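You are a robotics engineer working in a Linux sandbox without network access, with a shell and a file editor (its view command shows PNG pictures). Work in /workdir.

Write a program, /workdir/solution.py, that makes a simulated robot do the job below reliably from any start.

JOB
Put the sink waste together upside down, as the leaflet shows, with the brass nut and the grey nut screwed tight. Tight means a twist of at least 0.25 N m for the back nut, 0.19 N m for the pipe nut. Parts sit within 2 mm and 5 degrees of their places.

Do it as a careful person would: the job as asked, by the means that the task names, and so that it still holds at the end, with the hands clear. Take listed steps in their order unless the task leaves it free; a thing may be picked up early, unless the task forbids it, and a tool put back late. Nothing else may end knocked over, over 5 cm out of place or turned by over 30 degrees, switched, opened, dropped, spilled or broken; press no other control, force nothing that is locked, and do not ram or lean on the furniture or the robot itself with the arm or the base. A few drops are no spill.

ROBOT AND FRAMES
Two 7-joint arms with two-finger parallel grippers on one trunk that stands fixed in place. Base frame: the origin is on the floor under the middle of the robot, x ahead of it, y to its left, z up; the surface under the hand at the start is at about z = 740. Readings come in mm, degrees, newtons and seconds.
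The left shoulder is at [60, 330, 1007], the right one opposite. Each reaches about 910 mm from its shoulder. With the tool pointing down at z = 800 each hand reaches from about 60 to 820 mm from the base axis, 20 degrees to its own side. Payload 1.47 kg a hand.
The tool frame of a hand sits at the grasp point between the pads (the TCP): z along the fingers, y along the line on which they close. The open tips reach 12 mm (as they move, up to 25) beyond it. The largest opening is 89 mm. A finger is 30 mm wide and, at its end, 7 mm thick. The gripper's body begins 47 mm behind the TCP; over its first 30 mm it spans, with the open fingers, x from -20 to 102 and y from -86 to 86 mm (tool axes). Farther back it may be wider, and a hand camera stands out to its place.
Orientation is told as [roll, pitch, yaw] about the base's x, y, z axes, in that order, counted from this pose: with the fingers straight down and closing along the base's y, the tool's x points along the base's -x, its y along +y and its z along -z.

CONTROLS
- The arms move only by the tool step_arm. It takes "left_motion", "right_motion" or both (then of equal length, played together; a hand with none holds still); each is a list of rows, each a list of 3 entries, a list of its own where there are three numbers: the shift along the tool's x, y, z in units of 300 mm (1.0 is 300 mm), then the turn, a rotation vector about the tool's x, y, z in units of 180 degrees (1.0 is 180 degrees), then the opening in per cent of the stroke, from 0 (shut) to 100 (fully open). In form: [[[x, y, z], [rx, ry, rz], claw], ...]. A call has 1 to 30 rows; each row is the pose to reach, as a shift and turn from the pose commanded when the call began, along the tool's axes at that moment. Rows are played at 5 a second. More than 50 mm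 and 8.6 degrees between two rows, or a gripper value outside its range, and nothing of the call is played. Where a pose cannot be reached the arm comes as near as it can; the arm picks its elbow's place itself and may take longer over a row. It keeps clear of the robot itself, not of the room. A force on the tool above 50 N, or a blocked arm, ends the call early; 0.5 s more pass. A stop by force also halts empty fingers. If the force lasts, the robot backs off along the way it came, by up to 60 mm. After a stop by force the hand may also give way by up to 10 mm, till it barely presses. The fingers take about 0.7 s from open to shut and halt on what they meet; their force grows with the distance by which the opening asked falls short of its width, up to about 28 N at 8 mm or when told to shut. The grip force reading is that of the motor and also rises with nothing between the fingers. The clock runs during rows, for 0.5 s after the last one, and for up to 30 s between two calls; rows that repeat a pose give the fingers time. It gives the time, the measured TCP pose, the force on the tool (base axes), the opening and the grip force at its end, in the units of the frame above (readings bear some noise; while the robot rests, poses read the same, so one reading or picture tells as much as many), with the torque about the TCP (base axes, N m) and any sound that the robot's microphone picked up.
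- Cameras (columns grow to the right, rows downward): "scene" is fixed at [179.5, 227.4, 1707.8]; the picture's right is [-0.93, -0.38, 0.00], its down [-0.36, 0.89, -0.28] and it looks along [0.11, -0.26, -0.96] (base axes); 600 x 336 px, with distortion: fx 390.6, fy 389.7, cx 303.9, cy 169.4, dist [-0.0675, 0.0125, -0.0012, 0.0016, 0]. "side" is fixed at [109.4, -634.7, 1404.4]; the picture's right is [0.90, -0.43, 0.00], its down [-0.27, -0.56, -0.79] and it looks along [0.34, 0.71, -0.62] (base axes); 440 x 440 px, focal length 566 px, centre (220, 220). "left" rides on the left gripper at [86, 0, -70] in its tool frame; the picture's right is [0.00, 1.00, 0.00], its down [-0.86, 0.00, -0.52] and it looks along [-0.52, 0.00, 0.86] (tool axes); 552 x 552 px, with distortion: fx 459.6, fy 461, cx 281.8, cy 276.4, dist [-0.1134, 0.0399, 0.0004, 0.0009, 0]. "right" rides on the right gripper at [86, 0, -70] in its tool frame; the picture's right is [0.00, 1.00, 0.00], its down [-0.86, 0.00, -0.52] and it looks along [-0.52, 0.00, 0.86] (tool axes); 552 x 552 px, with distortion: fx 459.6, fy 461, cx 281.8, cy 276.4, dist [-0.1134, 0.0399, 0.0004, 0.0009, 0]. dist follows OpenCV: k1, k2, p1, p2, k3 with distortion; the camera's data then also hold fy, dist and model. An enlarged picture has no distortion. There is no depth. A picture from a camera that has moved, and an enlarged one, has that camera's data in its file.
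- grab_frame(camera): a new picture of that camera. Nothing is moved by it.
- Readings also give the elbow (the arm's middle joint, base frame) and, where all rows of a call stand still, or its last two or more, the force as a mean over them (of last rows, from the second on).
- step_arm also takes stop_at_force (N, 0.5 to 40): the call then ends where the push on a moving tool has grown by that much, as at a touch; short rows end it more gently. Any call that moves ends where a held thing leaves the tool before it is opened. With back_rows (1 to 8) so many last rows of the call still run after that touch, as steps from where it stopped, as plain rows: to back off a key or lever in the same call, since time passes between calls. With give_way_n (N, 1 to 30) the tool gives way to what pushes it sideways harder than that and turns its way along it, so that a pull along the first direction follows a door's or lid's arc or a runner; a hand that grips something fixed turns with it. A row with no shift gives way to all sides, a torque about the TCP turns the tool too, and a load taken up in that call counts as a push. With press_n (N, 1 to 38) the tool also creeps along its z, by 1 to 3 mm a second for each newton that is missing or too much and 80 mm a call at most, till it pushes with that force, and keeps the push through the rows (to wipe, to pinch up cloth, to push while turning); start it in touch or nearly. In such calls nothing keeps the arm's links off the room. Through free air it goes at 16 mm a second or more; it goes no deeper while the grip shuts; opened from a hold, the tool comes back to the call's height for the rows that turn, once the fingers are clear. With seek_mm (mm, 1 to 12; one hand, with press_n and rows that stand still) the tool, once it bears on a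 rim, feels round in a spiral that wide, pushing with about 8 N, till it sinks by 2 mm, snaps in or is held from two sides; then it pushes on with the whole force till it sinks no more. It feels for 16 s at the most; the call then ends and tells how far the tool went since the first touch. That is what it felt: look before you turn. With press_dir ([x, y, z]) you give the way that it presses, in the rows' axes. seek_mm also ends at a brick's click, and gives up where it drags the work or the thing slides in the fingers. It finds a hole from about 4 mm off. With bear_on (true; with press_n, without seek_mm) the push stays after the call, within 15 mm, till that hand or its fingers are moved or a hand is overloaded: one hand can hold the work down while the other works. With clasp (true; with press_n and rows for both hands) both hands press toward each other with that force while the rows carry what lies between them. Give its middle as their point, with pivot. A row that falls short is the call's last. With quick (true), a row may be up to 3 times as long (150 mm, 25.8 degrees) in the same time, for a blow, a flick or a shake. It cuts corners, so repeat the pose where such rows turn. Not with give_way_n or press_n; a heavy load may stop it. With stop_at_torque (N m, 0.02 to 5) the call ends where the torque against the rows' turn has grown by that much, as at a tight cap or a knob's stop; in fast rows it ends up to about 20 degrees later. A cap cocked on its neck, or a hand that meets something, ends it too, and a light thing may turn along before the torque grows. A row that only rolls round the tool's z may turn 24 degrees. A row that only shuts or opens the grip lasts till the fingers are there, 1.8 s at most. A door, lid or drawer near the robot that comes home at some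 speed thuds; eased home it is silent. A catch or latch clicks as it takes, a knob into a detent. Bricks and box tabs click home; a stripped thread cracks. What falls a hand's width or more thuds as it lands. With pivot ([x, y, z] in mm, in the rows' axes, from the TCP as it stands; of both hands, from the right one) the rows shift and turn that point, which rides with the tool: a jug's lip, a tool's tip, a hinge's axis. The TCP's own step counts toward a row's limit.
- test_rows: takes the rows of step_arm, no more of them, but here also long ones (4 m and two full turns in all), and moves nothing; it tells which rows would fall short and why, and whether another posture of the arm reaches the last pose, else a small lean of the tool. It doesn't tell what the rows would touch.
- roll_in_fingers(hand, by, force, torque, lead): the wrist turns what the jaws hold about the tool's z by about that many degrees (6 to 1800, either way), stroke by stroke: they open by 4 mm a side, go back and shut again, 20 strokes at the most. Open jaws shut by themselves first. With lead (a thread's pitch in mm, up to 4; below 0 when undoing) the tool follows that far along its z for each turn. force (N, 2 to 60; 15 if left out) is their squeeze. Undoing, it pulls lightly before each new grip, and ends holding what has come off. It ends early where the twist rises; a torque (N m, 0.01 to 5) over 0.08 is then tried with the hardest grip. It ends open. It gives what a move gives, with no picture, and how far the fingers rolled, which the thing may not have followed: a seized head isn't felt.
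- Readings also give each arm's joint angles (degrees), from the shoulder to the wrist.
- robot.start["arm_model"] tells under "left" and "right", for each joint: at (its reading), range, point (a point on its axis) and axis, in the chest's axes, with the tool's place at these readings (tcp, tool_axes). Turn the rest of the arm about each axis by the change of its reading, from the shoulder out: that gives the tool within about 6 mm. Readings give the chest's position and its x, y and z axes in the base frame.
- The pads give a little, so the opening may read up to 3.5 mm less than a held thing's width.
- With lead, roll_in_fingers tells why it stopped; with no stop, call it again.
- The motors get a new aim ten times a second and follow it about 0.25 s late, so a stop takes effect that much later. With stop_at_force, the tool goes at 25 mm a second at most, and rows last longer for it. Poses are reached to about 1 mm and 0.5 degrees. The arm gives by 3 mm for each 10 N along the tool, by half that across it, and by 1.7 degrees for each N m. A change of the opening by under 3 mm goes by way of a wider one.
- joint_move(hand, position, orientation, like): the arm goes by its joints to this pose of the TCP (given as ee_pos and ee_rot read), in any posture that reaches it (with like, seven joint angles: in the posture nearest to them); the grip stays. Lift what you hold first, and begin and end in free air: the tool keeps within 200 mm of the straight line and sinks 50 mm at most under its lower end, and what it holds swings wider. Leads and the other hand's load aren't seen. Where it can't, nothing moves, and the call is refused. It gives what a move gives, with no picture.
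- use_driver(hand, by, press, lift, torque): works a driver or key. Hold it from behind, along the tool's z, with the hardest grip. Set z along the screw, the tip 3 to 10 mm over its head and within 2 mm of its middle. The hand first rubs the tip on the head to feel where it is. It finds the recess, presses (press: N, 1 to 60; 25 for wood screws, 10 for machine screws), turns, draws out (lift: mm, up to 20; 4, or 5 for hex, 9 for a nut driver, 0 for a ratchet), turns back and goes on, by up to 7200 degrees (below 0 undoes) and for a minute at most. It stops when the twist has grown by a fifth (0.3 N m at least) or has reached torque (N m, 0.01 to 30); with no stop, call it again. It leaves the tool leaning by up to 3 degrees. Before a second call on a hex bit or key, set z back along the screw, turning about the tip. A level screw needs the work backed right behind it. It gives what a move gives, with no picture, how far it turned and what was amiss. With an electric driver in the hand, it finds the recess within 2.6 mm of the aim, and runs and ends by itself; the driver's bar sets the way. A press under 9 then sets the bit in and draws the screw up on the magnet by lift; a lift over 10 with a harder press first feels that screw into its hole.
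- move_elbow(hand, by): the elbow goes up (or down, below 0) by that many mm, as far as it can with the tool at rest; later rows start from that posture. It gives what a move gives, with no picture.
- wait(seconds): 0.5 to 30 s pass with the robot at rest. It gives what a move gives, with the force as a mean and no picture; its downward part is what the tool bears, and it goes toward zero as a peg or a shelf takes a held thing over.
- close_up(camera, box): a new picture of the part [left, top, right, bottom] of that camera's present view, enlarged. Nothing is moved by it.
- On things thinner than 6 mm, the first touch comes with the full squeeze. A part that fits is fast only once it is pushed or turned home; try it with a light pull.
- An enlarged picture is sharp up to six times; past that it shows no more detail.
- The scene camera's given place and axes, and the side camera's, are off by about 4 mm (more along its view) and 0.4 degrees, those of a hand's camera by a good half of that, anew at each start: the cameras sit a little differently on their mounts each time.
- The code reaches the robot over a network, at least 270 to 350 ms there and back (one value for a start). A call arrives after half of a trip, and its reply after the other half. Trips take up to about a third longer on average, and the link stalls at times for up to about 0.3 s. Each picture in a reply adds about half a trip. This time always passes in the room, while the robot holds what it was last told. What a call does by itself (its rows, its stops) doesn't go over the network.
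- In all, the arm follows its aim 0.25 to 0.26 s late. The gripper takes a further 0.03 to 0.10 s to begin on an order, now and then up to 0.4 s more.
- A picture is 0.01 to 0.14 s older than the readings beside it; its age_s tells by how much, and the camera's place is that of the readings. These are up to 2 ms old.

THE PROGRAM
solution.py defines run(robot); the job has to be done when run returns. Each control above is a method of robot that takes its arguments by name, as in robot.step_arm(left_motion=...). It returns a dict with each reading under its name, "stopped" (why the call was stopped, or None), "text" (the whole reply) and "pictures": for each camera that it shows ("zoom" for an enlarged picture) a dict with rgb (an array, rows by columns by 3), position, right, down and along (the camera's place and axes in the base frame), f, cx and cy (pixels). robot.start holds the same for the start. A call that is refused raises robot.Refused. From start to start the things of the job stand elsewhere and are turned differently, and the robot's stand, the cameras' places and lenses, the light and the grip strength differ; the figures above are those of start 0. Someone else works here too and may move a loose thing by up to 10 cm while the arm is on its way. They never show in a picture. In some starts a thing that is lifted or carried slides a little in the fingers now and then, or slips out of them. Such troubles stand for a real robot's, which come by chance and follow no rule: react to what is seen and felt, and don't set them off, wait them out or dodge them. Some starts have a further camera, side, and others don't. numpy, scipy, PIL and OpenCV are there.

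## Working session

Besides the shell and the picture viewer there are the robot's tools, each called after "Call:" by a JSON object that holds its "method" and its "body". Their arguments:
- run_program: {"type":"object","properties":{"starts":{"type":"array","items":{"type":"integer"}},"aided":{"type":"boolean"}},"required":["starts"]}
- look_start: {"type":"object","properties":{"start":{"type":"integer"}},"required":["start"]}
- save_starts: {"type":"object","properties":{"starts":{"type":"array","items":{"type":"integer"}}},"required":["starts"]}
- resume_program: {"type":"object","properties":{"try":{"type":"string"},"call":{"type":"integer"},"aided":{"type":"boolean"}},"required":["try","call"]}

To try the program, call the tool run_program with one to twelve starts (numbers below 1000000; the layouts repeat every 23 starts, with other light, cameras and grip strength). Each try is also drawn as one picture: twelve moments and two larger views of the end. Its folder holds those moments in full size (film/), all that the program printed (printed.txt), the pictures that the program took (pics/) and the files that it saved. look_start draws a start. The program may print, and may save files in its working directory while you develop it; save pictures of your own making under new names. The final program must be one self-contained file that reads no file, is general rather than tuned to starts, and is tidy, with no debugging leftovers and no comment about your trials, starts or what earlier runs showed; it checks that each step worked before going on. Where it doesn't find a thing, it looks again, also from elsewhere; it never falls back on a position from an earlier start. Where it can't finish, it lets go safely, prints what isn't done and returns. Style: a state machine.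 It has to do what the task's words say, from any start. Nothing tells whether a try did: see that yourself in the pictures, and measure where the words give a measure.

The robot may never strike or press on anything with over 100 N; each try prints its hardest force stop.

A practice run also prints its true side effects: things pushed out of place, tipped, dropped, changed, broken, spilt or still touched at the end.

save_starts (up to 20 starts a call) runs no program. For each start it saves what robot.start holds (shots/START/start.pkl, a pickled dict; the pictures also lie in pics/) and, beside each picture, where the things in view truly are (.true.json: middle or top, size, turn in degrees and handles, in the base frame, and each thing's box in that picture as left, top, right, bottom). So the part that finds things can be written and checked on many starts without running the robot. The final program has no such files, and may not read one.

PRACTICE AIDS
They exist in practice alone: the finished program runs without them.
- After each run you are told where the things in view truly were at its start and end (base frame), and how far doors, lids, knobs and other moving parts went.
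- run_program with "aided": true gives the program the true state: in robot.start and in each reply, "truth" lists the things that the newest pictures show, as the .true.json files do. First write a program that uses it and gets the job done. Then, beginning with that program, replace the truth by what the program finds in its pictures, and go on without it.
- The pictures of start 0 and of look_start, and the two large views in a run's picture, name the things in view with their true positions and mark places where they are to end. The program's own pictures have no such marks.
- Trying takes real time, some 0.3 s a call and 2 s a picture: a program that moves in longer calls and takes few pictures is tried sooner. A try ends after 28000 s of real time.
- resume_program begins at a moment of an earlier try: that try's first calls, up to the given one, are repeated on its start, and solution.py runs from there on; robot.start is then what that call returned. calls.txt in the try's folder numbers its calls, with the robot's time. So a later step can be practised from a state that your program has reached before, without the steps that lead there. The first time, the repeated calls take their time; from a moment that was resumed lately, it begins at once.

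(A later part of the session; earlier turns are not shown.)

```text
truly, at the start (base frame, mm): rubber washer middle [430.0, 175.0, 758.0], turned -90.0 degrees; fibre washer middle [335.0, 175.0, 758.0], turned -90.0 degrees; collar seal middle [240.0, 38.0, 747.0], turned -147.0 degrees; tail pipe middle [372.0, -111.0, 795.0], turned -144.0 degrees; trap nut middle [245.0, -207.0, 750.0], turned -90.0 degrees; cone seal middle [368.0, -180.0, 755.0], turned 28.0 degrees; back nut middle [425.0, 87.0, 755.0], turned -90.0 degrees; pipe nut middle [297.0, -67.0, 761.0], turned 10.0 degrees; sink waste middle [380.0, -10.0, 771.0], turned -90.0 degrees; leaflet middle [652.0, -16.0, 873.0], turned -97.0 degrees; parts board middle [380.0, -10.0, 748.0], turned -90.0 degrees; teal cloth middle [383.0, 334.0, 758.0]; linen tray middle [480.0, -390.0, 763.0], turned -90.0 degrees; orange towel middle [624.0, 346.0, 760.0]
truly, at the end (base frame, mm): rubber washer middle [360.0, -21.0, 753.0], turned 131.0 degrees; fibre washer middle [360.0, -21.0, 758.0], turned 158.0 degrees; collar seal middle [359.0, -21.0, 794.0], turned -40.0 degrees; tail pipe middle [359.0, -21.0, 843.0], turned -29.0 degrees; trap nut middle [359.0, -20.0, 819.0], turned -77.0 degrees; cone seal middle [359.0, -21.0, 822.0], turned 21.0 degrees; back nut middle [359.0, -21.0, 767.0], turned 123.0 degrees; pipe nut middle [359.0, -21.0, 796.0], turned 145.0 degrees; sink waste middle [359.0, -21.0, 771.0], turned 161.0 degrees; parts board middle [382.0, -9.0, 748.0], turned -90.0 degrees; leaflet middle [652.0, -16.0, 873.0], turned -97.0 degrees; divider middle [390.0, -550.0, 774.0], turned 0.0 degrees; divider middle [390.0, -595.0, 774.0], turned 0.0 degrees; divider middle [390.0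, -640.0, 774.0], turned 0.0 degrees; slotted block middle [390.0, -595.0, 749.0], turned 0.0 degrees; teal cloth middle [383.0, 334.0, 758.0]
  l step_7 t982.0 [325.0, -17.8, 947.0] [-0.2, 0.1, -0.3] F [-0.7, -0.2, -0.5] T [0.01, 0.01, 0.0] g 88.3 0.1 q [49, -4, 3, 125, 0, 58, -128]  ["left joints allow a turn about the tool's z of: [40.0, -300.0]", 'stops so far: 1, the hardest at 50 N'] 
      l step_3 t983.5 [325.8, -20.3, 947.0] [-0.2, 0.1, -0.2] F [-0.28, -0.13, -0.13] T [-0.01, 0.02, 0.0] g 88.3 0.1 q [49, -4, 3, 125, 0, 59, -127]  ["left joints allow a turn about the tool's z of: [40.0, -300.0]", 'stops so far: 1, the hardest at 50 N'] 
    SEE v84 cone seal 0.74 [357.5 -20.2 823. ] tilt 3.9 err [-1.5  0.8  1. ] tilt 4
STATE approach cone seal t983.5 cpu116
Setback: there is no way to take the cone seal
STATE recover cone seal t983.5 cpu117
STATE find_stack cone seal t983.5 cpu117
      l step_13 t989.1 [364.8, -12.6, 973.1] [-0.2, 31.1, 89.8] F [0.6, 0.2, 0.1] T [-0.02, 0.0, -0.02] g 88.3 0.1 q [45, -14, -4, 138, 35, 39, -74]  ["left joints allow a turn about the tool's z of: [170.0, -260.0]", 'stops so far: 1, the hardest at 50 N'] 
    SEE v86 back nut 0.78 [359.1 -20.5 771.4] tilt 0.0 err [0.1 0.5 4.4] tilt 0
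STATE check cone seal t989.1 cpu118
      l step_10 t993.7 [330.8, -38.5, 947.4] [0.0, 0.1, 30.0] F [-0.4, -0.1, 0.2] T [-0.03, -0.04, 0.01] g 88.3 0.1 q [50, -1, 3, 121, 0, 59, -96]  ["left joints allow a turn about the tool's z of: [70.0, -270.0]", 'stops so far: 1, the hardest at 50 N'] 
    SEE v87 cone seal 0.76 [357.2 -20.4 823.5] tilt 4.0 err [-1.8  0.6  1.5] tilt 4
STATE approach cone seal t993.7 cpu119
Setback: there is no way to take the cone seal
STATE recover cone seal t993.7 cpu119
STATE find_stack cone seal t993.7 cpu119
      l step_5 t997.8 [440.4, -4.2, 974.5] [0.0, 30.6, 29.8] F [-0.4, 0.2, -0.2] T [0.03, -0.04, -0.02] g 88.3 0.0 q [33, 18, -5, 94, 27, 85, -128]  ["left joints allow a turn about the tool's z of: [50.0, -310.0]", 'stops so far: 1, the hardest at 50 N'] 
      l step_3 t999.3 [438.7, -3.6, 974.6] [0.2, 31.1, 29.9] F [-0.06, -0.24, -0.08] T [-0.02, 0.0, 0.03] g 88.3 0.1 q [33, 18, -5, 94, 27, 86, -128]  ["left joints allow a turn about the tool's z of: [50.0, -310.0]", 'stops so far: 1, the hardest at 50 N'] 
    SEE v89 back nut 0.79 [359.1 -20.9 767.2] tilt 0.0 err [0.1 0.1 0.2] tilt 0
STATE check cone seal t999.3 cpu120
      l joint0 t1006.7 [375.8, 7.6, 957.4] [0.1, 0.2, -120.1] F [0.2, -0.2, 1.1] T [-0.01, -0.01, -0.02] g 88.3 0.0 q [47, -2, -1, 121, 0, 61, 105]  ['stops so far: 1, the hardest at 50 N'] 
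TIME CAP
END t 1006.7 stack 8 tight 2

start 84: the program ran to its end; ended at 1001 s after 446 calls; force stops 1, the hardest at 50 N; side effects: none; picture: runs/026_start84/film.png
truly, at the start (base frame, mm): rubber washer middle [430.0, 175.0, 758.0], turned -90.0 degrees; fibre washer middle [335.0, 175.0, 758.0], turned -90.0 degrees; collar seal middle [230.0, 217.0, 747.0], turned -97.0 degrees; tail pipe middle [478.0, -79.0, 795.0], turned 74.0 degrees; trap nut middle [459.0, -166.0, 758.0], turned -169.0 degrees; cone seal middle [268.0, -73.0, 752.0], turned 1.0 degrees; back nut middle [264.0, 53.0, 753.0], turned -174.0 degrees; pipe nut middle [237.0, -232.0, 753.0], turned -8.0 degrees; orange towel middle [624.0, 346.0, 760.0]; sink waste middle [380.0, -10.0, 771.0], turned -90.0 degrees; leaflet middle [636.0, -30.0, 873.0], turned -90.0 degrees; parts board middle [380.0, -10.0, 748.0], turned -90.0 degrees; teal cloth middle [383.0, 334.0, 758.0]; linen tray middle [480.0, -390.0, 763.0], turned -90.0 degrees
truly, at the end (base frame, mm): rubber washer middle [267.0, -26.0, 750.0], turned -59.0 degrees; fibre washer middle [267.0, -26.0, 754.0], turned -62.0 degrees; collar seal middle [230.0, 217.0, 747.0], turned -97.0 degrees; tail pipe middle [531.0, -82.0, 784.0], turned 76.0 degrees; trap nut middle [472.0, -166.0, 758.0], turned -172.0 degrees; cone seal middle [284.0, -91.0, 752.0], turned 17.0 degrees; back nut middle [265.0, -25.0, 763.0], turned -122.0 degrees; pipe nut middle [237.0, -232.0, 753.0], turned -8.0 degrees; sink waste middle [265.0, -25.0, 767.0], turned -11.0 degrees; parts board middle [402.0, -6.0, 748.0], turned -93.0 degrees; leaflet middle [636.0, -30.0, 873.0], turned -90.0 degrees; teal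 cloth middle [383.0, 334.0, 758.0]; linen tray middle [480.0, -390.0, 763.0], turned -90.0 degrees
3]  ["right joints allow a turn about the tool's z of: [280.0, -170.0]", 'stops so far: 1, the hardest at 50 N'] 
    SEE v95 back nut 0.10 [270.8 -33.7 769.5] tilt 0.0 err [ 7.8 -8.7  6.5] tilt 6
    SEE v96 back nut 0.62 [263.2 -24.7 764.6] tilt 0.0 err [0.2 0.3 1.6] tilt 6
STATE check back nut t980.2 cpu105
      r step_7 t985.3 [264.3, -12.2, 869.4] [0.0, 0.4, -90.0] F [-0.6, -0.3, 0.0] T [-0.02, -0.05, 0.0] g 88.3 0.1 q [22, -11, 35, 144, 9, 44, -40]  ["right joints allow a turn about the tool's z of: [250.0, -140.0]", 'stops so far: 1, the hardest at 50 N'] 
STATE check_nut back nut t985.3 cpu105
    SEE v97 back nut 0.65 [262.7 -23.3 767.9] tilt 0.0 err [-0.3  1.7  4.9] tilt 6
STATE reach_nut back nut t985.3 cpu106
      r step_6 t989.7 [263.9, -22.8, 835.5] [0.0, 0.2, -70.0] F [-0.12, 0.14, 0.01] T [0.02, 0.0, 0.0] g 77.6 0.1 q [23, -7, 33, 148, 6, 38, -58]  ["right joints allow a turn about the tool's z of: [270.0, -120.0]", 'stops so far: 1, the hardest at 50 N'] 
    SEE v98 sink waste 0.48 [263.8 -25.5 765.7] tilt 0.0 err [ 0.8 -0.5 -1.3] tilt 6
      r step_4 t991.9 [263.6, -25.9, 820.7] [0.0, 0.2, -70.0] F [0.2, -0.6, 0.7] T [-0.02, 0.02, -0.02] g 77.6 0.1 q [23, -5, 33, 149, 5, 35, -57]  ["right joints allow a turn about the tool's z of: [270.0, -120.0]", 'stops so far: 1, the hardest at 50 N'] 
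      r step_9 t994.5 [263.6, -25.2, 785.8] [0.3, -0.4, -70.0] F [0.3, -0.1, 0.1] T [-0.01, 0.01, -0.01] g 77.3 0.2 q [22, 2, 33, 150, -3, 28, -50]  ["right joints allow a turn about the tool's z of: [220.0, -120.0]", 'stops so far: 1, the hardest at 50 N'] {'stop_at_force': 6}
STATE screw back nut t994.5 cpu107
      r step_29 t997.6 [266.2, -22.2, 783.0] [0.8, 0.7, -111.7] F [-0.8, -0.7, 0.2] T [-0.04, -0.09, -0.04] g 61.2 26.4 q [25, 2, 30, 150, -4, 26, -8] stopped in row 9 (right hand): the torque grew by the amount asked; the commanded pose is now the measured one ["right joints allow a turn about the tool's z of: [180.0, -210.0]", 'stops so far: 1, the hardest at 50 N'] {'stop_at_torque': 0.1}
      r step_9 t1000.4 [264.5, -25.5, 785.8] [0.0, 0.0, -69.5] F [-0.4, -0.3, 0.9] T [0.01, 0.04, -0.01] g 77.8 0.1 q [23, 2, 32, 150, -2, 28, -52]  ["right joints allow a turn about the tool's z of: [220.0, -120.0]", 'stops so far: 1, the hardest at 50 N'] 
STATE ladder back nut 1000.4
    REL start back nut (-122.0, [265.0, -25.0, 763.0]) -11.0 rel 111.0 {'tail pipe': 76.0, 'back nut': -122.0, 'parts board': -93.0}
TIME CAP
END t 1000.4 stack 4 tight 0

start 88: the program ran to its end; ended at 897 s after 375 calls; force stops 0; side effects: none; picture: runs/026_start88/film.png
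truly, at the start (base frame, mm): rubber washer middle [480.0, 275.0, 758.0], turned -90.0 degrees; fibre washer middle [385.0, 275.0, 758.0], turned -90.0 degrees; collar seal middle [358.0, 114.0, 755.0], turned -89.0 degrees; tail pipe middle [527.0, -95.0, 795.0], turned -4.0 degrees; trap nut middle [394.0, 182.0, 758.0], turned -173.0 degrees; cone seal middle [289.0, -106.0, 747.0], turned 120.0 degrees; back nut middle [491.0, 182.0, 755.0], turned 178.0 degrees; pipe nut middle [324.0, 21.0, 760.0], turned 55.0 degrees; sink waste middle [430.0, 90.0, 771.0], turned -90.0 degrees; parts board middle [430.0, 90.0, 748.0], turned -90.0 degrees; leaflet middle [713.0, 56.0, 873.0], turned -95.0 degrees; teal cloth middle [433.0, 434.0, 758.0]; linen tray middle [530.0, -290.0, 763.0], turned -90.0 degrees; orange towel middle [674.0, 446.0, 760.0]
truly, at the end (base frame, mm): rubber washer middle [366.0, 93.0, 753.0], turned 67.0 degrees; fibre washer middle [367.0, 94.0, 758.0], turned 55.0 degrees; collar seal middle [375.0, 30.0, 755.0], turned -143.0 degrees; tail pipe middle [528.0, -94.0, 795.0], turned -4.0 degrees; trap nut middle [393.0, 195.0, 758.0], turned -174.0 degrees; cone seal middle [289.0, -106.0, 747.0], turned 120.0 degrees; back nut middle [367.0, 94.0, 767.0], turned -34.0 degrees; pipe nut middle [318.0, 17.0, 758.0], turned 50.0 degrees; divider middle [440.0, -540.0, 774.0], turned 0.0 degrees; divider middle [440.0, -495.0, 774.0], turned 0.0 degrees; divider middle [440.0, -450.0, 774.0], turned 0.0 degrees; teal cloth middle [433.0, 434.0, 758.0]; slotted block middle [440.0, -495.0, 749.0], turned 0.0 degrees
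: [330.0, -100.0]"] 
    REL grip thr 0.4 reached True turned 13 back nut (-33.0, [377.0, 103.0, 767.0]) 68.0 rel 101.0 {'tail pipe': -4.0, 'back nut': -33.0, 'parts board': -90.0}
      r step_3 t872.3 [376.1, 102.1, 786.7] [0.0, 0.0, -10.1] F [-0.29, -0.15, 0.21] T [0.07, -0.05, 0.02] g 61.9 27.8 q [48, 26, 5, 112, -3, 40, -113]  ["right joints allow a turn about the tool's z of: [330.0, -100.0]"] 
      r step_22 t880.0 [386.8, 105.8, 783.2] [0.4, 0.2, -54.3] F [4.8, -5.7, 34.7] T [-0.69, 0.71, 0.38] g 61.9 28.3 q [55, 28, -2, 111, 1, 40, -73]  ["right joints allow a turn about the tool's z of: [280.0, -140.0]"] {'press_n': 34.0, 'stop_at_torque': 0.55}
      r step_10 t883.0 [367.8, 100.5, 768.4] [0.6, -0.1, -10.8] F [0.5, -0.2, 6.9] T [0.19, -0.03, -0.17] g 82.4 8.0 q [46, 28, 7, 115, -5, 36, -110]  ["right joints allow a turn about the tool's z of: [330.0, -100.0]"] 
    REL grip thr 0.55 reached False turned 44 back nut (-34.0, [368.0, 96.0, 767.0]) 67.0 rel 101.0 {'tail pipe': -4.0, 'back nut': -34.0, 'parts board': -90.0}
STATE check back nut t883.0 cpu103
      r step_7 t886.1 [364.1, 98.7, 889.1] [-0.2, 0.2, -10.5] F [-0.25, -0.24, 0.44] T [0.01, 0.0, -0.01] g 78.6 0.0 q [44, 15, 10, 110, -3, 54, -112]  ["right joints allow a turn about the tool's z of: [300.0, -70.0]"] 
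      r joint0 t889.3 [381.5, 112.8, 912.2] [0.0, -0.2, -120.2] F [0.2, 0.3, 0.5] T [0.0, -0.03, -0.02] g 78.6 0.0 q [54, 17, 0, 103, 0, 59, -5]   
      r step_4 t890.9 [382.0, 112.9, 869.2] [0.0, -0.2, -120.1] F [-0.2, 0.5, 0.5] T [0.03, 0.03, -0.01] g 88.7 0.1 q [54, 20, 0, 106, 0, 52, -5]  ["right joints allow a turn about the tool's z of: [190.0, -180.0]"] 
STATE check_nut back nut t890.9 cpu103
    SEE v82 back nut 0.29 [371.6 101.6 771.5] tilt 0.0 err [4.6 7.6 4.5] tilt 0
Setback: the back nut is not to be seen on the stack
STATE give_up back nut t890.9 cpu104
STATE recover back nut t890.9 cpu104
      r step_4 t893.7 [382.4, 112.8, 908.2] [0.0, -0.2, -120.1] F [-0.04, 0.28, 0.25] T [0.0, -0.02, 0.0] g 88.7 0.0 q [53, 18, 0, 103, 0, 58, -5]  ["right joints allow a turn about the tool's z of: [190.0, -180.0]"] 
      r joint0 t896.7 [299.4, -519.8, 1080.9] [-0.1, 0.2, 180.0] F [-0.4, 0.4, 0.6] T [0.0, 0.0, -0.01] g 88.7 0.0 q [-37, -33, -1, 128, 0, 84, -38]   
Not done: the collar seal is not on; the tail pipe is not on; the pipe nut is not on; the trap nut is not on; the cone seal is not on; the back nut is not tight; the pipe nut is not tight
END t 896.7 stack 4 tight 0

start 90: the program ran to its end; ended at 1001 s after 423 calls; force stops 2, the hardest at 50 N; side effects: sw nut is still touched; picture: runs/026_start90/film.png
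truly, at the start (base frame, mm): rubber washer middle [530.0, 175.0, 758.0], turned -90.0 degrees; fibre washer middle [435.0, 175.0, 758.0], turned -90.0 degrees; collar seal middle [567.0, 55.0, 755.0], turned 10.0 degrees; tail pipe middle [493.0, -123.0, 795.0], turned -153.0 degrees; trap nut middle [537.0, -213.0, 758.0], turned 94.0 degrees; cone seal middle [366.0, 63.0, 752.0], turned -60.0 degrees; back nut middle [578.0, -20.0, 755.0], turned 94.0 degrees; pipe nut middle [388.0, -188.0, 761.0], turned 42.0 degrees; sink waste middle [480.0, -10.0, 771.0], turned -90.0 degrees; teal cloth middle [483.0, 334.0, 758.0]; parts board middle [480.0, -10.0, 748.0], turned -90.0 degrees; leaflet middle [755.0, -36.0, 873.0], turned -86.0 degrees; linen tray middle [580.0, -390.0, 763.0], turned -90.0 degrees; orange towel middle [724.0, 346.0, 760.0]
truly, at the end (base frame, mm): rubber washer middle [432.0, 45.0, 753.0], turned 100.0 degrees; fibre washer middle [432.0, 46.0, 758.0], turned 93.0 degrees; collar seal middle [431.0, 46.0, 794.0], turned -29.0 degrees; tail pipe middle [431.0, 46.0, 843.0], turned -149.0 degrees; trap nut middle [539.0, -213.0, 758.0], turned 93.0 degrees; cone seal middle [367.0, 63.0, 752.0], turned -61.0 degrees; back nut middle [432.0, 46.0, 767.0], turned -80.0 degrees; pipe nut middle [432.0, 46.0, 805.0], turned -36.0 degrees; sink waste middle [432.0, 46.0, 771.0], turned 106.0 degrees; parts board middle [483.0, -10.0, 748.0], turned -90.0 degrees; teal cloth middle [483.0, 334.0, 758.0]; leaflet middle [755.0, -36.0, 873.0], turned -86.0 degrees; divider middle [490.0, -550.0, 774.0], turned 0.0 degrees; divider middle [490.0, -595.0, 774.0], turned 0.0 degrees; divider middle [490.0, -640.0, 774.0], turned 0.0 degrees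; slotted block middle [490.0, -595.0, 749.0], turned 0.0 degrees
.0]", 'stops so far: 2, the hardest at 50 N'] 
      l step_10 t983.0 [431.3, 56.5, 819.8] [0.2, 42.8, 110.2] F [-0.3, -0.3, 0.1] T [0.02, -0.02, 0.01] g 68.7 0.1 q [32, 6, 0, 143, 102, 25, -133]  ["left joints allow a turn about the tool's z of: [40.0, -310.0]", 'stops so far: 2, the hardest at 50 N'] {'stop_at_force': 6}
STATE screw pipe nut t983.0 cpu128
      l step_9 t984.9 [431.2, 57.0, 819.9] [0.3, 43.1, 110.2] F [0.5, 0.3, 0.6] T [-0.06, 0.02, -0.01] g 52.7 27.0 q [32, 6, 0, 143, 102, 26, -133] stopped in row 4 (left hand): the torque grew by the amount asked; the commanded pose is now the measured one ["left joints allow a turn about the tool's z of: [40.0, -310.0]", 'stops so far: 2, the hardest at 50 N'] {'stop_at_torque': 0.1}
      l step_5 t987.0 [430.4, 55.6, 819.9] [0.0, 42.9, 110.1] F [-0.1, -0.7, 1.1] T [-0.01, 0.0, -0.01] g 69.5 0.0 q [32, 6, 0, 143, 102, 25, -133]  ["left joints allow a turn about the tool's z of: [40.0, -310.0]", 'stops so far: 2, the hardest at 50 N'] 
STATE ladder pipe nut 987.0
    REL start pipe nut (101.0, [435.0, 47.0, 805.0]) 116.0 rel 15.0 {'tail pipe': -138.0, 'back nut': -70.0, 'parts board': -90.0}
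      l step_3 t989.3 [430.7, 55.7, 820.2] [0.0, 42.9, 110.0] F [0.22, 0.03, 0.28] T [-0.02, 0.02, 0.02] g 52.8 28.2 q [32, 6, 0, 143, 102, 25, -133]  ["left joints allow a turn about the tool's z of: [40.0, -310.0]", 'stops so far: 2, the hardest at 50 N'] 
      l step_22 t994.7 [439.8, 54.6, 819.3] [-0.2, 43.6, 64.9] F [-4.1, 1.4, 19.8] T [0.01, 0.33, 0.01] g 52.8 28.0 q [24, 19, -5, 124, 56, 58, -136]  ["left joints allow a turn about the tool's z of: [40.0, -310.0]", 'stops so far: 2, the hardest at 50 N'] {'press_n': 21.996, 'stop_at_torque': 0.16}
      l step_7 t997.3 [428.2, 57.4, 808.8] [-0.3, 42.4, 109.7] F [0.4, -0.1, 0.3] T [-0.03, 0.01, 0.02] g 69.3 0.0 q [30, 7, 1, 143, 104, 25, -136]  ["left joints allow a turn about the tool's z of: [40.0, -310.0]", 'stops so far: 2, the hardest at 50 N'] 
    REL grip thr 0.16 reached False turned 45 pipe nut (55.0, [435.0, 46.0, 805.0]) 116.0 rel 61.0 {'tail pipe': -139.0, 'back nut': -71.0, 'parts board': -90.0}
STATE screw pipe nut t997.3 cpu128
      l step_9 t1000.7 [444.1, 50.4, 808.9] [-0.2, 42.9, 20.1] F [-1.5, 1.3, 14.6] T [-0.26, 0.03, 0.02] g 52.2 27.6 q [24, 37, -2, 95, 29, 83, -150]  ["left joints allow a turn about the tool's z of: [30.0, -340.0]", 'stops so far: 2, the hardest at 50 N'] {'stop_at_torque': 0.1}
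TIME CAP
END t 1000.7 stack 7 tight 1
```

```bash
cd /workdir; ls; wc -l src/*.py dev/*.py; cat src/a_geom.py src/b_model.py
```

```text
__pycache__
dev
pics
runs
shots
solution.py
src
src_v1
start0
view
   113 src/a_geom.py
   205 src/b_model.py
   315 src/c_vision.py
   175 src/d_arm.py
   280 src/e_room.py
   493 src/f_job.py
    54 dev/arm0.py
    38 dev/collect.py
    62 dev/dbg.py
     6 dev/dump.py
    25 dev/e1.py
    42 dev/e2.py
    37 dev/e3.py
     9 dev/e4.py
    26 dev/e5.py
    21 dev/e6.py
    20 dev/e7.py
    43 dev/e8.py
    29 dev/exp.py
    66 dev/explib.py
    13 dev/grid.py
    20 dev/lay.py
    19 dev/lint.py
    10 dev/list.py
     1 dev/model0.py
    15 dev/mont.py
    12 dev/mont2.py
    12 dev/ov.py
    41 dev/p1.py
    20 dev/p2.py
    28 dev/p3.py
    10 dev/p4.py
    40 dev/p5.py
    17 dev/prof.py
    13 dev/q1.py
    19 dev/rect.py
   190 dev/solution_collect.py
    17 dev/t0.py
    14 dev/t1.py
    31 dev/t2.py
    23 dev/t3.py
    17 dev/t3r.py
    25 dev/t4.py
    25 dev/t5.py
    14 dev/t6.py
    33 dev/t7.py
     7 dev/t8.py
   152 dev/vis0.py
    16 dev/vl.py
    24 dev/vlib.py
  2937 total
"""Puts the sink waste together upside down, in the order of the leaflet.

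Lengths are in mm, angles in degrees, forces in N and torques in N m.
"""
import copy
import math
from collections import namedtuple
from functools import lru_cache, partial
from itertools import product

import cv2
import numpy as np
from scipy.spatial.transform import Rotation

# ---------------------------------------------------------------- geometry

UP = np.array([0.0, 0.0, 1.0])
FINGERS_DOWN = np.diag([-1.0, 1.0, -1.0])


def unit(v):
    return v / np.maximum(np.linalg.norm(v, axis=-1, keepdims=True), 1e-9)


def turn(vector):
    """Matrix of a rotation vector in degrees."""
    return cv2.Rodrigues(np.radians(vector, dtype=float))[0]


def cross(a, b):
    return np.array([a[1] * b[2] - a[2] * b[1], a[2] * b[0] - a[0] * b[2], a[0] * b[1] - a[1] * b[0]])


def rotvec(matrix):
    return Rotation.from_matrix(matrix).as_rotvec(degrees=True)


def angle_between(a, b):
    return math.degrees(math.atan2(math.hypot(*cross(a, b)), a @ b))


def swing(a, b):
    """The shortest rotation that takes direction a to direction b."""
    normal = cross(a, b) + 1e-9 * cross(a, [0.6, 0.8, 0])
    return turn(normal * angle_between(a, b) / max(math.hypot(*normal), 1e-15))


def heading(degrees):
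    return np.array([np.cos(np.radians(degrees)), np.sin(np.radians(degrees)), 0.0])


def azimuth(v):
    return np.degrees(np.arctan2(v[1], v[0]))


def wrap(degrees):
    return (degrees + 180) % 360 - 180


def flat(v):
    return np.array([v[0], v[1], 0.0])


def spread(items, count):
    """So many of the items, from all along the array."""
    return items[np.arange(count) * len(items) // count]


def tool_axes(yaw, pitch=0.0):
    """Fingers down, turned by yaw; a pitch above 0 brings the camera on top."""
    return turn(UP * yaw) @ turn([0, pitch, 0]) @ FINGERS_DOWN


class Pose(namedtuple('Pose', 'p R')):
    """A place and axes. For a round part, p is the middle of its foot and z its axis."""

    @staticmethod
    def along(foot, axis=UP):
        return Pose(np.array(foot, float), swing(UP, axis))

    @property
    def z(self):
        return self.R[:, 2]

    def __matmul__(self, other):
        return Pose(self.p + self.R @ other.p, self.R @ other.R)

    def inverse(self):
        return Pose(-self.R.T @ self.p, self.R.T)

    def to_world(self, points):
        return points @ self.R.T + self.p

    def to_local(self, points):
        return (points - self.p) @ self.R

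    def shifted(self, by):
        return Pose(self.p + by, self.R)

    def turned(self, vector, about):
        R = turn(vector)
        return Pose(about + R @ (self.p - about), R @ self.R)

    def towards(self, other, shift, angle):
        """The straight way to the other pose, in steps no longer than these."""
        way, spin = other.p - self.p, rotvec(other.R @ self.R.T)
        count = int(max(np.linalg.norm(way) / shift, np.linalg.norm(spin) / angle)) + 1
        return [Pose(self.p + way * k, turn(spin * k) @ self.R) for k in np.arange(1, count + 1) / count]


IDENTITY = Pose(np.zeros(3), np.eye(3))


# ---------------------------------------------------------------- the parts

class Part:
    """A round part, given by its section: (radius, height) corners, anticlockwise.

    colour is the middle and the spread of (log red/green, log blue/green, log brightness).
    width is what the pads take, and grips are heights of the fingertips above the foot, the best first.
    seat is the height of its foot above that of the waste in the finished stack, and drop how far
    above its place it is let go, at least and at most. faint are the corners that show as no edge.
    """

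    def __init__(self, name, section, colour, width, grips, seat, drop=(0, 2), faint=()):
        self.name, self.width, self.grips, self.seat, self.drop = name, width, grips, seat, drop
        self.opening = width + 16
        self.gaps = width, self.opening
        self.section = np.array(section, float)
        self.colour = np.array(colour, float)
        self.radius, self.height = self.section.max(0)
        self.shoulders = np.array([c for c in self.section if (self.section >= c).all(1).sum() == 1])
        self.rims = np.delete(self.section, list(faint), 0)
        self.faces = [(a, b) for a, b in zip(self.section, np.roll(self.section, -1, 0))
                      if np.linalg.norm(b - a) > 1.75]
        mask = np.zeros((int(self.height * 10) + 21, int(self.radius * 10) + 21), np.uint8)
        cv2.fillPoly(mask, [np.round(self.section * 10 + [0, 10]).astype(np.int32)], 1)
        self.solid = cv2.erode(mask, np.ones((5, 5), np.uint8)) > 0
        self.skin, self.normals = self.surface()
        self.sketches = {}

    def middle(self, pose):
        return pose.p + pose.z * self.height / 2

    def top(self, pose):
        return pose.p + pose.z * self.height

    def centred(self, middle, axis):
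        return Pose.along(middle - axis * self.height / 2, axis)

    def lowest(self, pose):
        """The height of the part's lowest point."""
        r, z = self.section.T
        return pose.p[2] + (z * pose.z[2] - r * np.hypot(*pose.z[:2])).min()

    def highest(self, pose):
        r, z = self.section.T
        return pose.p[2] + (z * pose.z[2] + r * np.hypot(*pose.z[:2])).max()

    def points(self, pose):
        return pose.to_world(self.skin)

    def distance(self, pose, points):
        """How near the points come to the part, taken as solid."""
        x, y, z = pose.to_local(points).T
        r, top = self.shoulders.T[:, :, None]
        return np.maximum(np.maximum(np.hypot(x, y) - r, z - top), -z).min()

    def grip(self, height, yaw, pitch):
        """The tool's pose, in the part's frame, when it holds the part."""
        axes, depth = tool_axes(yaw, pitch), 10 * abs(np.sin(np.radians(pitch)))
        touch = UP * (height + depth * np.cos(np.radians(pitch)))
        return Pose(touch - axes[:, 2] * (tip_reach(self.width) - depth), axes)

    def hides(self, points, eye):
        """Which points the part hides from the eye (all in the part's own frame)."""
        bound = np.hypot(self.radius, self.height / 2)
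        ray, to_middle = unit(eye - points), UP * self.height / 2 - points
        ahead = (to_middle * ray).sum(1)
        near = ((to_middle ** 2).sum(1) - ahead ** 2 < bound ** 2) & (ahead > -bound)
        start = points[near] + ray[near] * np.maximum(ahead[near] - bound, 0)[:, None]
        reach = np.r_[np.arange(0.4, 4, 0.4), np.arange(4, 2 * bound, 1.2)].astype(np.float32)
        x, y, z = np.float32(start.T[:, :, None]) + np.float32(ray[near].T[:, :, None]) * reach
        i = np.clip(z * 10 + 10.5, 0, self.solid.shape[0] - 1).astype(int)
        j = np.minimum(np.sqrt(x * x + y * y) * 10 + 0.5, self.solid.shape[1] - 1).astype(int)
        near[near] = self.solid[i, j].any(1)
        return near

    def edges(self, eye):
        """Points and tangents of the rims and outlines that an eye in the xz plane sees."""
        points, tangents = [], []
        for r, z in self.rims:
            t = np.linspace(0, 2 * np.pi, int(np.pi * r), endpoint=False) + z
            points.append(np.c_[r * np.cos(t), r * np.sin(t), z + 0 * t])
            tangents.append(np.c_[-np.sin(t), np.cos(t), 0 * t])
        for a, b in self.faces:
            dr, dz = unit(b - a)
            cosine = (dz * a[0] + dr * (eye[2] - a[1])) / (dz * eye[0] + 1e-6)
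            if dz > 0.8 and abs(cosine) < 0.9:
                r, z = np.linspace(a, b, int(b[1] - a[1]) + 3)[1:-1].T
                for t in np.arccos(cosine) * np.array([-1, 1]):
                    points.append(np.c_[r * np.cos(t), r * np.sin(t), z])
                    tangents.append(np.tile([dr * np.cos(t), dr * np.sin(t), dz], (len(r), 1)))
        points, tangents = np.vstack(points), np.vstack(tangents)
        seen = ~self.hides(points, eye)
        return points[seen], tangents[seen]

    def surface(self):
        """Points spread over the part's faces, with their normals."""
        points, normals = [], []
        for a, b in self.faces:
            dr, dz = unit(b - a)
            count = int(np.linalg.norm(b - a) / 4) + 1
            for r, z in a + (b - a) * (np.arange(count)[:, None] + 0.5) / count:
                t = np.linspace(0, 2 * np.pi, int(np.pi * r / 2), endpoint=False) + z
                points.append(np.c_[r * np.cos(t), r * np.sin(t), z + 0 * t])
                normals.append(np.c_[dz * np.cos(t), dz * np.sin(t), 0 * t - dr])
        return np.vstack(points), np.vstack(normals)

    def sketch(self, pose, eye):
        """Edge points, their tangents and points on the faces, as the eye sees the part."""
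        towards = eye - self.middle(pose)
        slant, distance = 2 * round(angle_between(pose.z, towards) / 2), 1.2 ** round(math.log(math.hypot(*towards), 1.2))
        if (slant, distance) not in self.sketches:
            eye = turn([0, slant, 0]) @ UP * distance + UP * self.height / 2
            faces = self.skin[(unit(eye - self.skin) * self.normals).sum(1) > 0.3]
            self.sketches[slant, distance] = *self.edges(eye), spread(faces[~self.hides(faces, eye)], 120)
        side = cross(pose.z, towards + 1e-3 * pose.R[:, 0])
        axes = np.array([cross(side, pose.z), side, pose.z * math.hypot(*side)]) / math.hypot(*side)
        points, tangents, faces = self.sketches[slant, distance]
        return pose.p + points @ axes, tangents @ axes, pose.p + faces @ axes


def washer(thickness):
    return [(26.4, 0), (33.5, 0), (34, .5), (34, thickness - .5), (33.5, thickness), (26.4, thickness),
            (25.6, thickness - .8), (25.6, .8)]


CHROME = (-0.02, 0.09, 4.8), (0.15, 0.13, 0.8)
BLACK = (-0.04, 0.11, 4.05), (0.1, 0.1, 0.3)
RED = (0.69, -0.13, 5.1), (0.15, 0.15, 0.5)
BRASS = (0.22, -0.8, 4.7), (0.15, 0.3, 0.8)
BLUE = (-0.6, 0.6, 5.0), (0.2, 0.15, 0.7)
WHITE = (-0.04, 0.07, 5.2), (0.12, 0.12, 0.5)
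GREY = (-0.1, 0.16, 4.75), (0.13, 0.12, 0.5)
GREEN = (-0.75, -0.24, 4.7), (0.25, 0.14, 0.6)

WASTE = Part('sink waste', [
    (20, 0), (36.5, 0), (37, .5), (37, 2.5), (36.5, 3), (24.5, 3), (24.5, 12), (25, 12), (25, 25.2), (24.2, 26),
    (20.3, 26), (20.3, 34), (21, 34), (21, 45.2), (20.15, 46), (17.15, 46), (16.25, 45.1), (16.25, 26), (20, 26)],
    CHROME, width=50, grips=(12,), seat=0, faint=(0, 1, 6, 7, 11, 12, 18))
RUBBER = Part('rubber washer', washer(5), BLACK, width=68, grips=(-2, 0, 1.3), seat=3, drop=(3, 10))
FIBRE = Part('fibre washer', washer(4), RED, width=68, grips=(-2, 0, 1.3), seat=8, drop=(3, 10))
BACK_NUT = Part('back nut', [
    (26.4, 0), (33.5, 0), (34, .5), (34, 2), (33.5, 2.5), (30.5, 2.5), (30.5, 14.5), (30.2, 15), (26.4, 15),
    (25.4, 14), (25.4, 1)], BRASS, width=62, grips=(5.5, 9.5), seat=12, faint=(5, 6))
SEAL = Part('collar seal', [
    (12.9, 0), (15.3, 0), (15.9, .6), (15.9, 7), (19.8, 7), (20.3, 7.5), (20.3, 14.5), (19.8, 15), (13.7, 15),
    (12.9, 14.2)], BLUE, width=40.6, grips=(8.5, 10), seat=39, drop=(0, 4))
PIPE = Part('tail pipe', [
    (10.2, 0), (11.9, 0), (12.5, .6), (12.5, 7), (20, 7), (20.3, 7.4), (20.3, 9.6), (20, 10), (16, 10), (16, 94.5),
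    (15.5, 95), (13.7, 95), (13, 94.2), (13, 10), (9.5, 10), (9.5, .7)],
    WHITE, width=32, grips=(62, 48, 75, 35), seat=47.5, faint=(13, 14))
PIPE_NUT = Part('pipe nut', [
    (22.3, 0), (26.2, 0), (26.5, .5), (26.5, 25.5), (26.2, 26), (17.2, 26), (16.4, 25.2), (16.4, 23), (21.5, 23),
    (21.5, .8)], GREY, width=53, grips=(12, 17), seat=35.2, drop=(3, 32), faint=(1, 3))
TRAP_NUT = Part('trap nut', [
    (17.2, 0), (26.2, 0), (26.5, .5), (26.5, 19.5), (26.2, 20), (22.4, 20), (21.55, 19.2), (21.55, 3), (17.2, 3),
    (16.4, 2.2), (16.4, .8)], WHITE, width=53, grips=(10, 13), seat=61.2, drop=(3, 25), faint=(1, 3))
CONE = Part('cone seal', [(17, 0), (20.3, 0), (20.9, .6), (20.9, 8), (19.05, 14), (16.25, 14), (16.25, .8)],
            GREEN, width=41.8, grips=(2.5, 4), seat=64.6, drop=(3, 25), faint=(1, 3))
PARTS = [WASTE, RUBBER, FIBRE, BACK_NUT, SEAL, PIPE, PIPE_NUT, TRAP_NUT, CONE]

# start is the height at which a nut meets its thread, twist what counts as tight. The hand takes it
# at the height grip, with a pitch that keeps the palm off the pipe, and presses it down while it
# tightens, so that the loose waste does not turn along.
Thread = namedtuple('Thread', 'start lead twist grip pitch press')
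THREADS = {BACK_NUT: Thread(21, 2.4, 0.25, 5.5, 0, 34), PIPE_NUT: Thread(44, 2.3, 0.19, 12, 43, 21)}

# ---------------------------------------------------------------- the hand

FULL_GAP = 89.0
CAMERA = Pose(np.array([86.0, 0, -70]), np.array([[0, -0.855, -0.518], [1, 0, 0], [0, -0.518, 0.855]]))


def tip_reach(gap):
    """How far the fingertips reach beyond the TCP."""
    return np.sqrt(55 ** 2 - (gap / 2 - 8) ** 2) - 30


def finger_boxes(gap):
    """Lower and upper corners, in the tool's frame, of boxes round the two fingers."""
    tip, boxes = tip_reach(gap), []
    for front, back, inner, outer in ((0, 5, 0, 9), (5, 40, 0, 14), (40, 52, 0, 26), (52, 85, 0, 42)):
        for y in (gap / 2 + np.array([inner, outer]), -gap / 2 - np.array([outer, inner])):
            boxes.append([(-15.5, y[0], tip - back), (15.5, y[1], tip - front)])
    return np.array(boxes)


def box_skin(low, high, spacing):
    """Points on the faces of a box."""
    grid = np.stack(np.meshgrid(*(np.linspace(a, b, int((b - a) / spacing) + 2) for a, b in zip(low, high))), -1)
    return grid[((grid == low) | (grid == high)).any(-1)]


HAND_BODY = np.vstack([
    box_skin((-22, -50, -60), (22, 50, -48), 12), box_skin((-26, -50, -90), (26, 50, -60), 18),
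    box_skin((-52, -16, -120), (-25, 16, -84), 18), box_skin((25, -10, -135), (80, 10, -92), 20),
    box_skin((79, -14, -98), (107, 14, -68), 15),
    [heading(a) * (40 if z < 160 else 52) - UP * z for a in range(0, 360, 30) for z in range(100, 301, 25)]])


@lru_cache(maxsize=None)
def hand_skin(*gaps):
    """Points on the wrist and the hand, with the fingers at each of the gaps, in the tool's frame."""
    return np.vstack([HAND_BODY] + [box_skin(low, high, 11) for gap in gaps for low, high in finger_boxes(gap)])
```

```bash
cd /workdir; cat src/d_arm.py
```

```text
# ---------------------------------------------------------------- the arms

class Trouble(Exception):
    """A step did not work."""


class Chain:
    """The joints of an arm: tells which poses it reaches, and in what posture."""

    def __init__(self, model, chest):
        self.at, self.limits = np.array(model['at']), np.array(model['range'])
        self.points = chest.to_world(np.array(model['point']))
        self.axes = unit(np.array(model['axis']) @ chest.R.T)
        self.tool = chest @ Pose(np.array(model['tcp']), np.array(model['tool_axes']).T)
        self.shoulder = self.points[0]

    def forward(self, joints):
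        """The tool's pose, and a point on each joint's axis and its direction."""
        moved, points, axes = IDENTITY, [], []
        for point, axis, angle in zip(self.points, self.axes, joints - self.at):
            points.append(moved.to_world(point))
            axes.append(moved.R @ axis)
            moved = moved @ IDENTITY.turned(axis * angle, point)
        return moved @ self.tool, np.array(points), np.array(axes)

    def spare(self, joints):
        """How far each joint is from its end, or from where the elbow or the wrist is straight."""
        return np.r_[joints - self.limits[:, 0], self.limits[:, 1] - joints, joints[3] - 30, joints[5]]

    def posture(self, pose):
        """Joint angles for the pose with the elbow upright, or None if the arm would be near an end."""
        facing = azimuth(pose.p - 250 * pose.z - self.shoulder)
        joints = np.array([facing * self.axes[0][2], 0, 0, 100, 0, 95, 0])
        tool, _, axes = self.forward(joints)
        joints[6] = rotvec(swing(pose.z, tool.z) @ pose.R @ tool.R.T) @ axes[6]
        for _ in range(15):
            tool, points, axes = self.forward(joints)
            miss = np.r_[pose.p - tool.p, 200 * np.radians(rotvec(pose.R @ tool.R.T))]
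            if np.abs(miss).max() < 1:
                return wrap(joints) if self.spare(wrap(joints)).min() > 15 else None
            jacobian = np.c_[np.cross(axes, tool.p - points), 200 * axes].T * [1, 1, 0, 1, 1, 1, 1]
            step = np.degrees(jacobian.T @ np.linalg.solve(jacobian @ jacobian.T + 50 * np.eye(6), miss))
            joints = joints + step * min(1, 30 / np.abs(step).max())
        return None

    def strain(self, joints):
        """A cost for a posture: it grows near the ends of the arm's reach."""
        return np.inf if joints is None else (np.maximum(40 - self.spare(joints), 0) ** 2).sum() / 200


def effort(joints, other):
    """A cost for going from one posture to another."""
    return np.abs(joints - other).max() / 150


class Link:
    """The robot and the newest readings that it gave."""

    def __init__(self, robot):
        self.robot, self.readings = robot, robot.start

    def call(self, control, **arguments):
        """Runs a control and tells why it was stopped, if it was."""
        try:
            self.readings = getattr(self.robot, control)(**arguments)
        except self.robot.Refused as refusal:
            raise Trouble(f'{control} was refused: {refusal}') from None
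        return self.readings['stopped'] or ''


class Arm:
    """One arm with its hand and its camera."""

    def __init__(self, link, side):
        start = link.robot.start
        self.link, self.side, self.sign = link, side, 1 if side == 'left' else -1
        chest = Pose(np.array(start['chest position']), np.array(start['chest axes']).T)
        self.chain = Chain(start['arm_model'][side], chest)
        self.aim, self.opening, self.mount = self.pose, FULL_GAP, IDENTITY
        self.home = Pose(np.array([300, 520 * self.sign, 1080.0]), tool_axes(180))
        self.lens = View(start['pictures'][side], self.pose, self.gap, IDENTITY)

    def read(self, name):
        return np.array(self.link.readings[f'{self.side}_{name}'], float)

    @property
    def pose(self):
        axes = Rotation.from_euler('xyz', self.read('ee_rot'), degrees=True).as_matrix() @ FINGERS_DOWN
        return Pose(self.read('ee_pos'), axes)

    @property
    def gap(self):
        return float(self.read('finger_gap'))

    @property
    def joints(self):
        return self.read('joint angles')

    @property
    def lag(self):
        """In free air: what to add to a pose, in its own frame, so that the hand really takes it."""
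        return self.pose.inverse() @ self.aim

    def effort(self, joints):
        """A cost for taking that posture; it is higher if the other arm has to make room first."""
        return effort(joints, self.joints) + 2 * (np.linalg.norm(self.aim.p - self.home.p) < 10)

    def follow(self, poses, rest=1, opening=None, at=0, **limits):
        """Plays poses as rows; the fingers get a new opening at the row given. Tells whether the arm was stopped."""
        poses = poses + poses[-1:] * rest
        openings = [self.opening if opening is None or k < at else opening for k in range(len(poses))]
        for rows in np.array_split(np.arange(len(poses)), (len(poses) - 1) // 30 + 1):
            steps = [(self.aim.inverse() @ poses[k], min(openings[k] / FULL_GAP, 1)) for k in rows]
            motion = [[list(step.p / 300), list(rotvec(step.R) / 180), 100 * share] for step, share in steps]
            stopped = self.link.call('step_arm', **{self.side + '_motion': motion}, **limits)
            self.aim = self.pose if stopped or 'press_n' in limits else poses[rows[-1]]
            self.opening = openings[rows[-1]]
            if stopped:
                break
        return stopped

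    def move(self, *targets, step=40, **options):
        """Goes through the targets on straight lines; a new opening is taken at the first of them."""
        legs = [start.towards(end, step, 8) for start, end in zip((self.aim, *targets), targets)]
        return self.follow(sum(legs, []), at=len(legs[0]), **options)

    def press(self, poses, newtons, **limits):
        """Plays the poses while it pushes straight down."""
        return self.follow(poses, 0, press_n=float(newtons), press_dir=list(-self.aim.R[2]), **limits)

    def settle(self, within=0.5):
        """In free air, takes out what is left between the pose that was asked for and the measured one."""
        target = self.aim
        for _ in range(3):
            miss, askew = self.pose.p - target.p, np.linalg.norm(rotvec(self.pose.R @ target.R.T)) > 0.6
            if np.linalg.norm(miss) < within and not askew:
                return
            self.aim = Pose(self.pose.p - 0.4 * np.clip(miss, -1, 1), self.pose.R if askew else target.R)
            self.move(target, step=20, rest=2)
        if np.linalg.norm(self.pose.p - target.p) > 4:
            self.aim = self.pose
            raise Trouble(f'the {self.side} arm does not get to its place')

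    def jump(self, target):
        """Goes by the joints, which also sets the elbow upright again."""
        joints = self.chain.posture(target)
        if joints is None:
            raise Trouble(f'the {self.side} arm does not reach its place')
        angles = Rotation.from_matrix(target.R @ FINGERS_DOWN).as_euler('xyz', degrees=True)
        if self.link.call('joint_move', hand=self.side, position=list(target.p), orientation=list(angles),
                          like=list(joints)):
            self.aim = self.pose
            raise Trouble(f'the {self.side} arm was stopped on its way')
        self.aim = target

    def open(self, opening):
        self.follow([self.aim], 2, opening)

    def facing(self, point, axes, distance, aside=0):
        """The tool's pose, with these axes, from which the camera looks at a point."""
        return Pose(point - axes @ CAMERA.to_world(np.array([aside, 0, distance])), axes)

    def look(self, points=None, margin=12):
        """A picture: of the whole view, or enlarged round the points."""
        if points is None:
            picture = self.link.robot.grab_frame(camera=self.side)['pictures'][self.side]
        else:
            lens = self.lens.moved(self.pose, self.gap)
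            size, pixels = np.array(lens.rgb.shape[1::-1]) - 1, lens.project(points)
            half = min(np.ptp(pixels, axis=0).max() / 2 + margin * lens.scale(points[0]), size.min() / 2)
            middle = np.clip((pixels.min(0) + pixels.max(0)) / 2, half, size - half)
            box = [int(edge) for edge in np.r_[middle - half, middle + half]]
            picture = self.link.robot.close_up(camera=self.side, box=box)['pictures']['zoom']
        return View(picture, self.pose, self.gap, self.mount)
```

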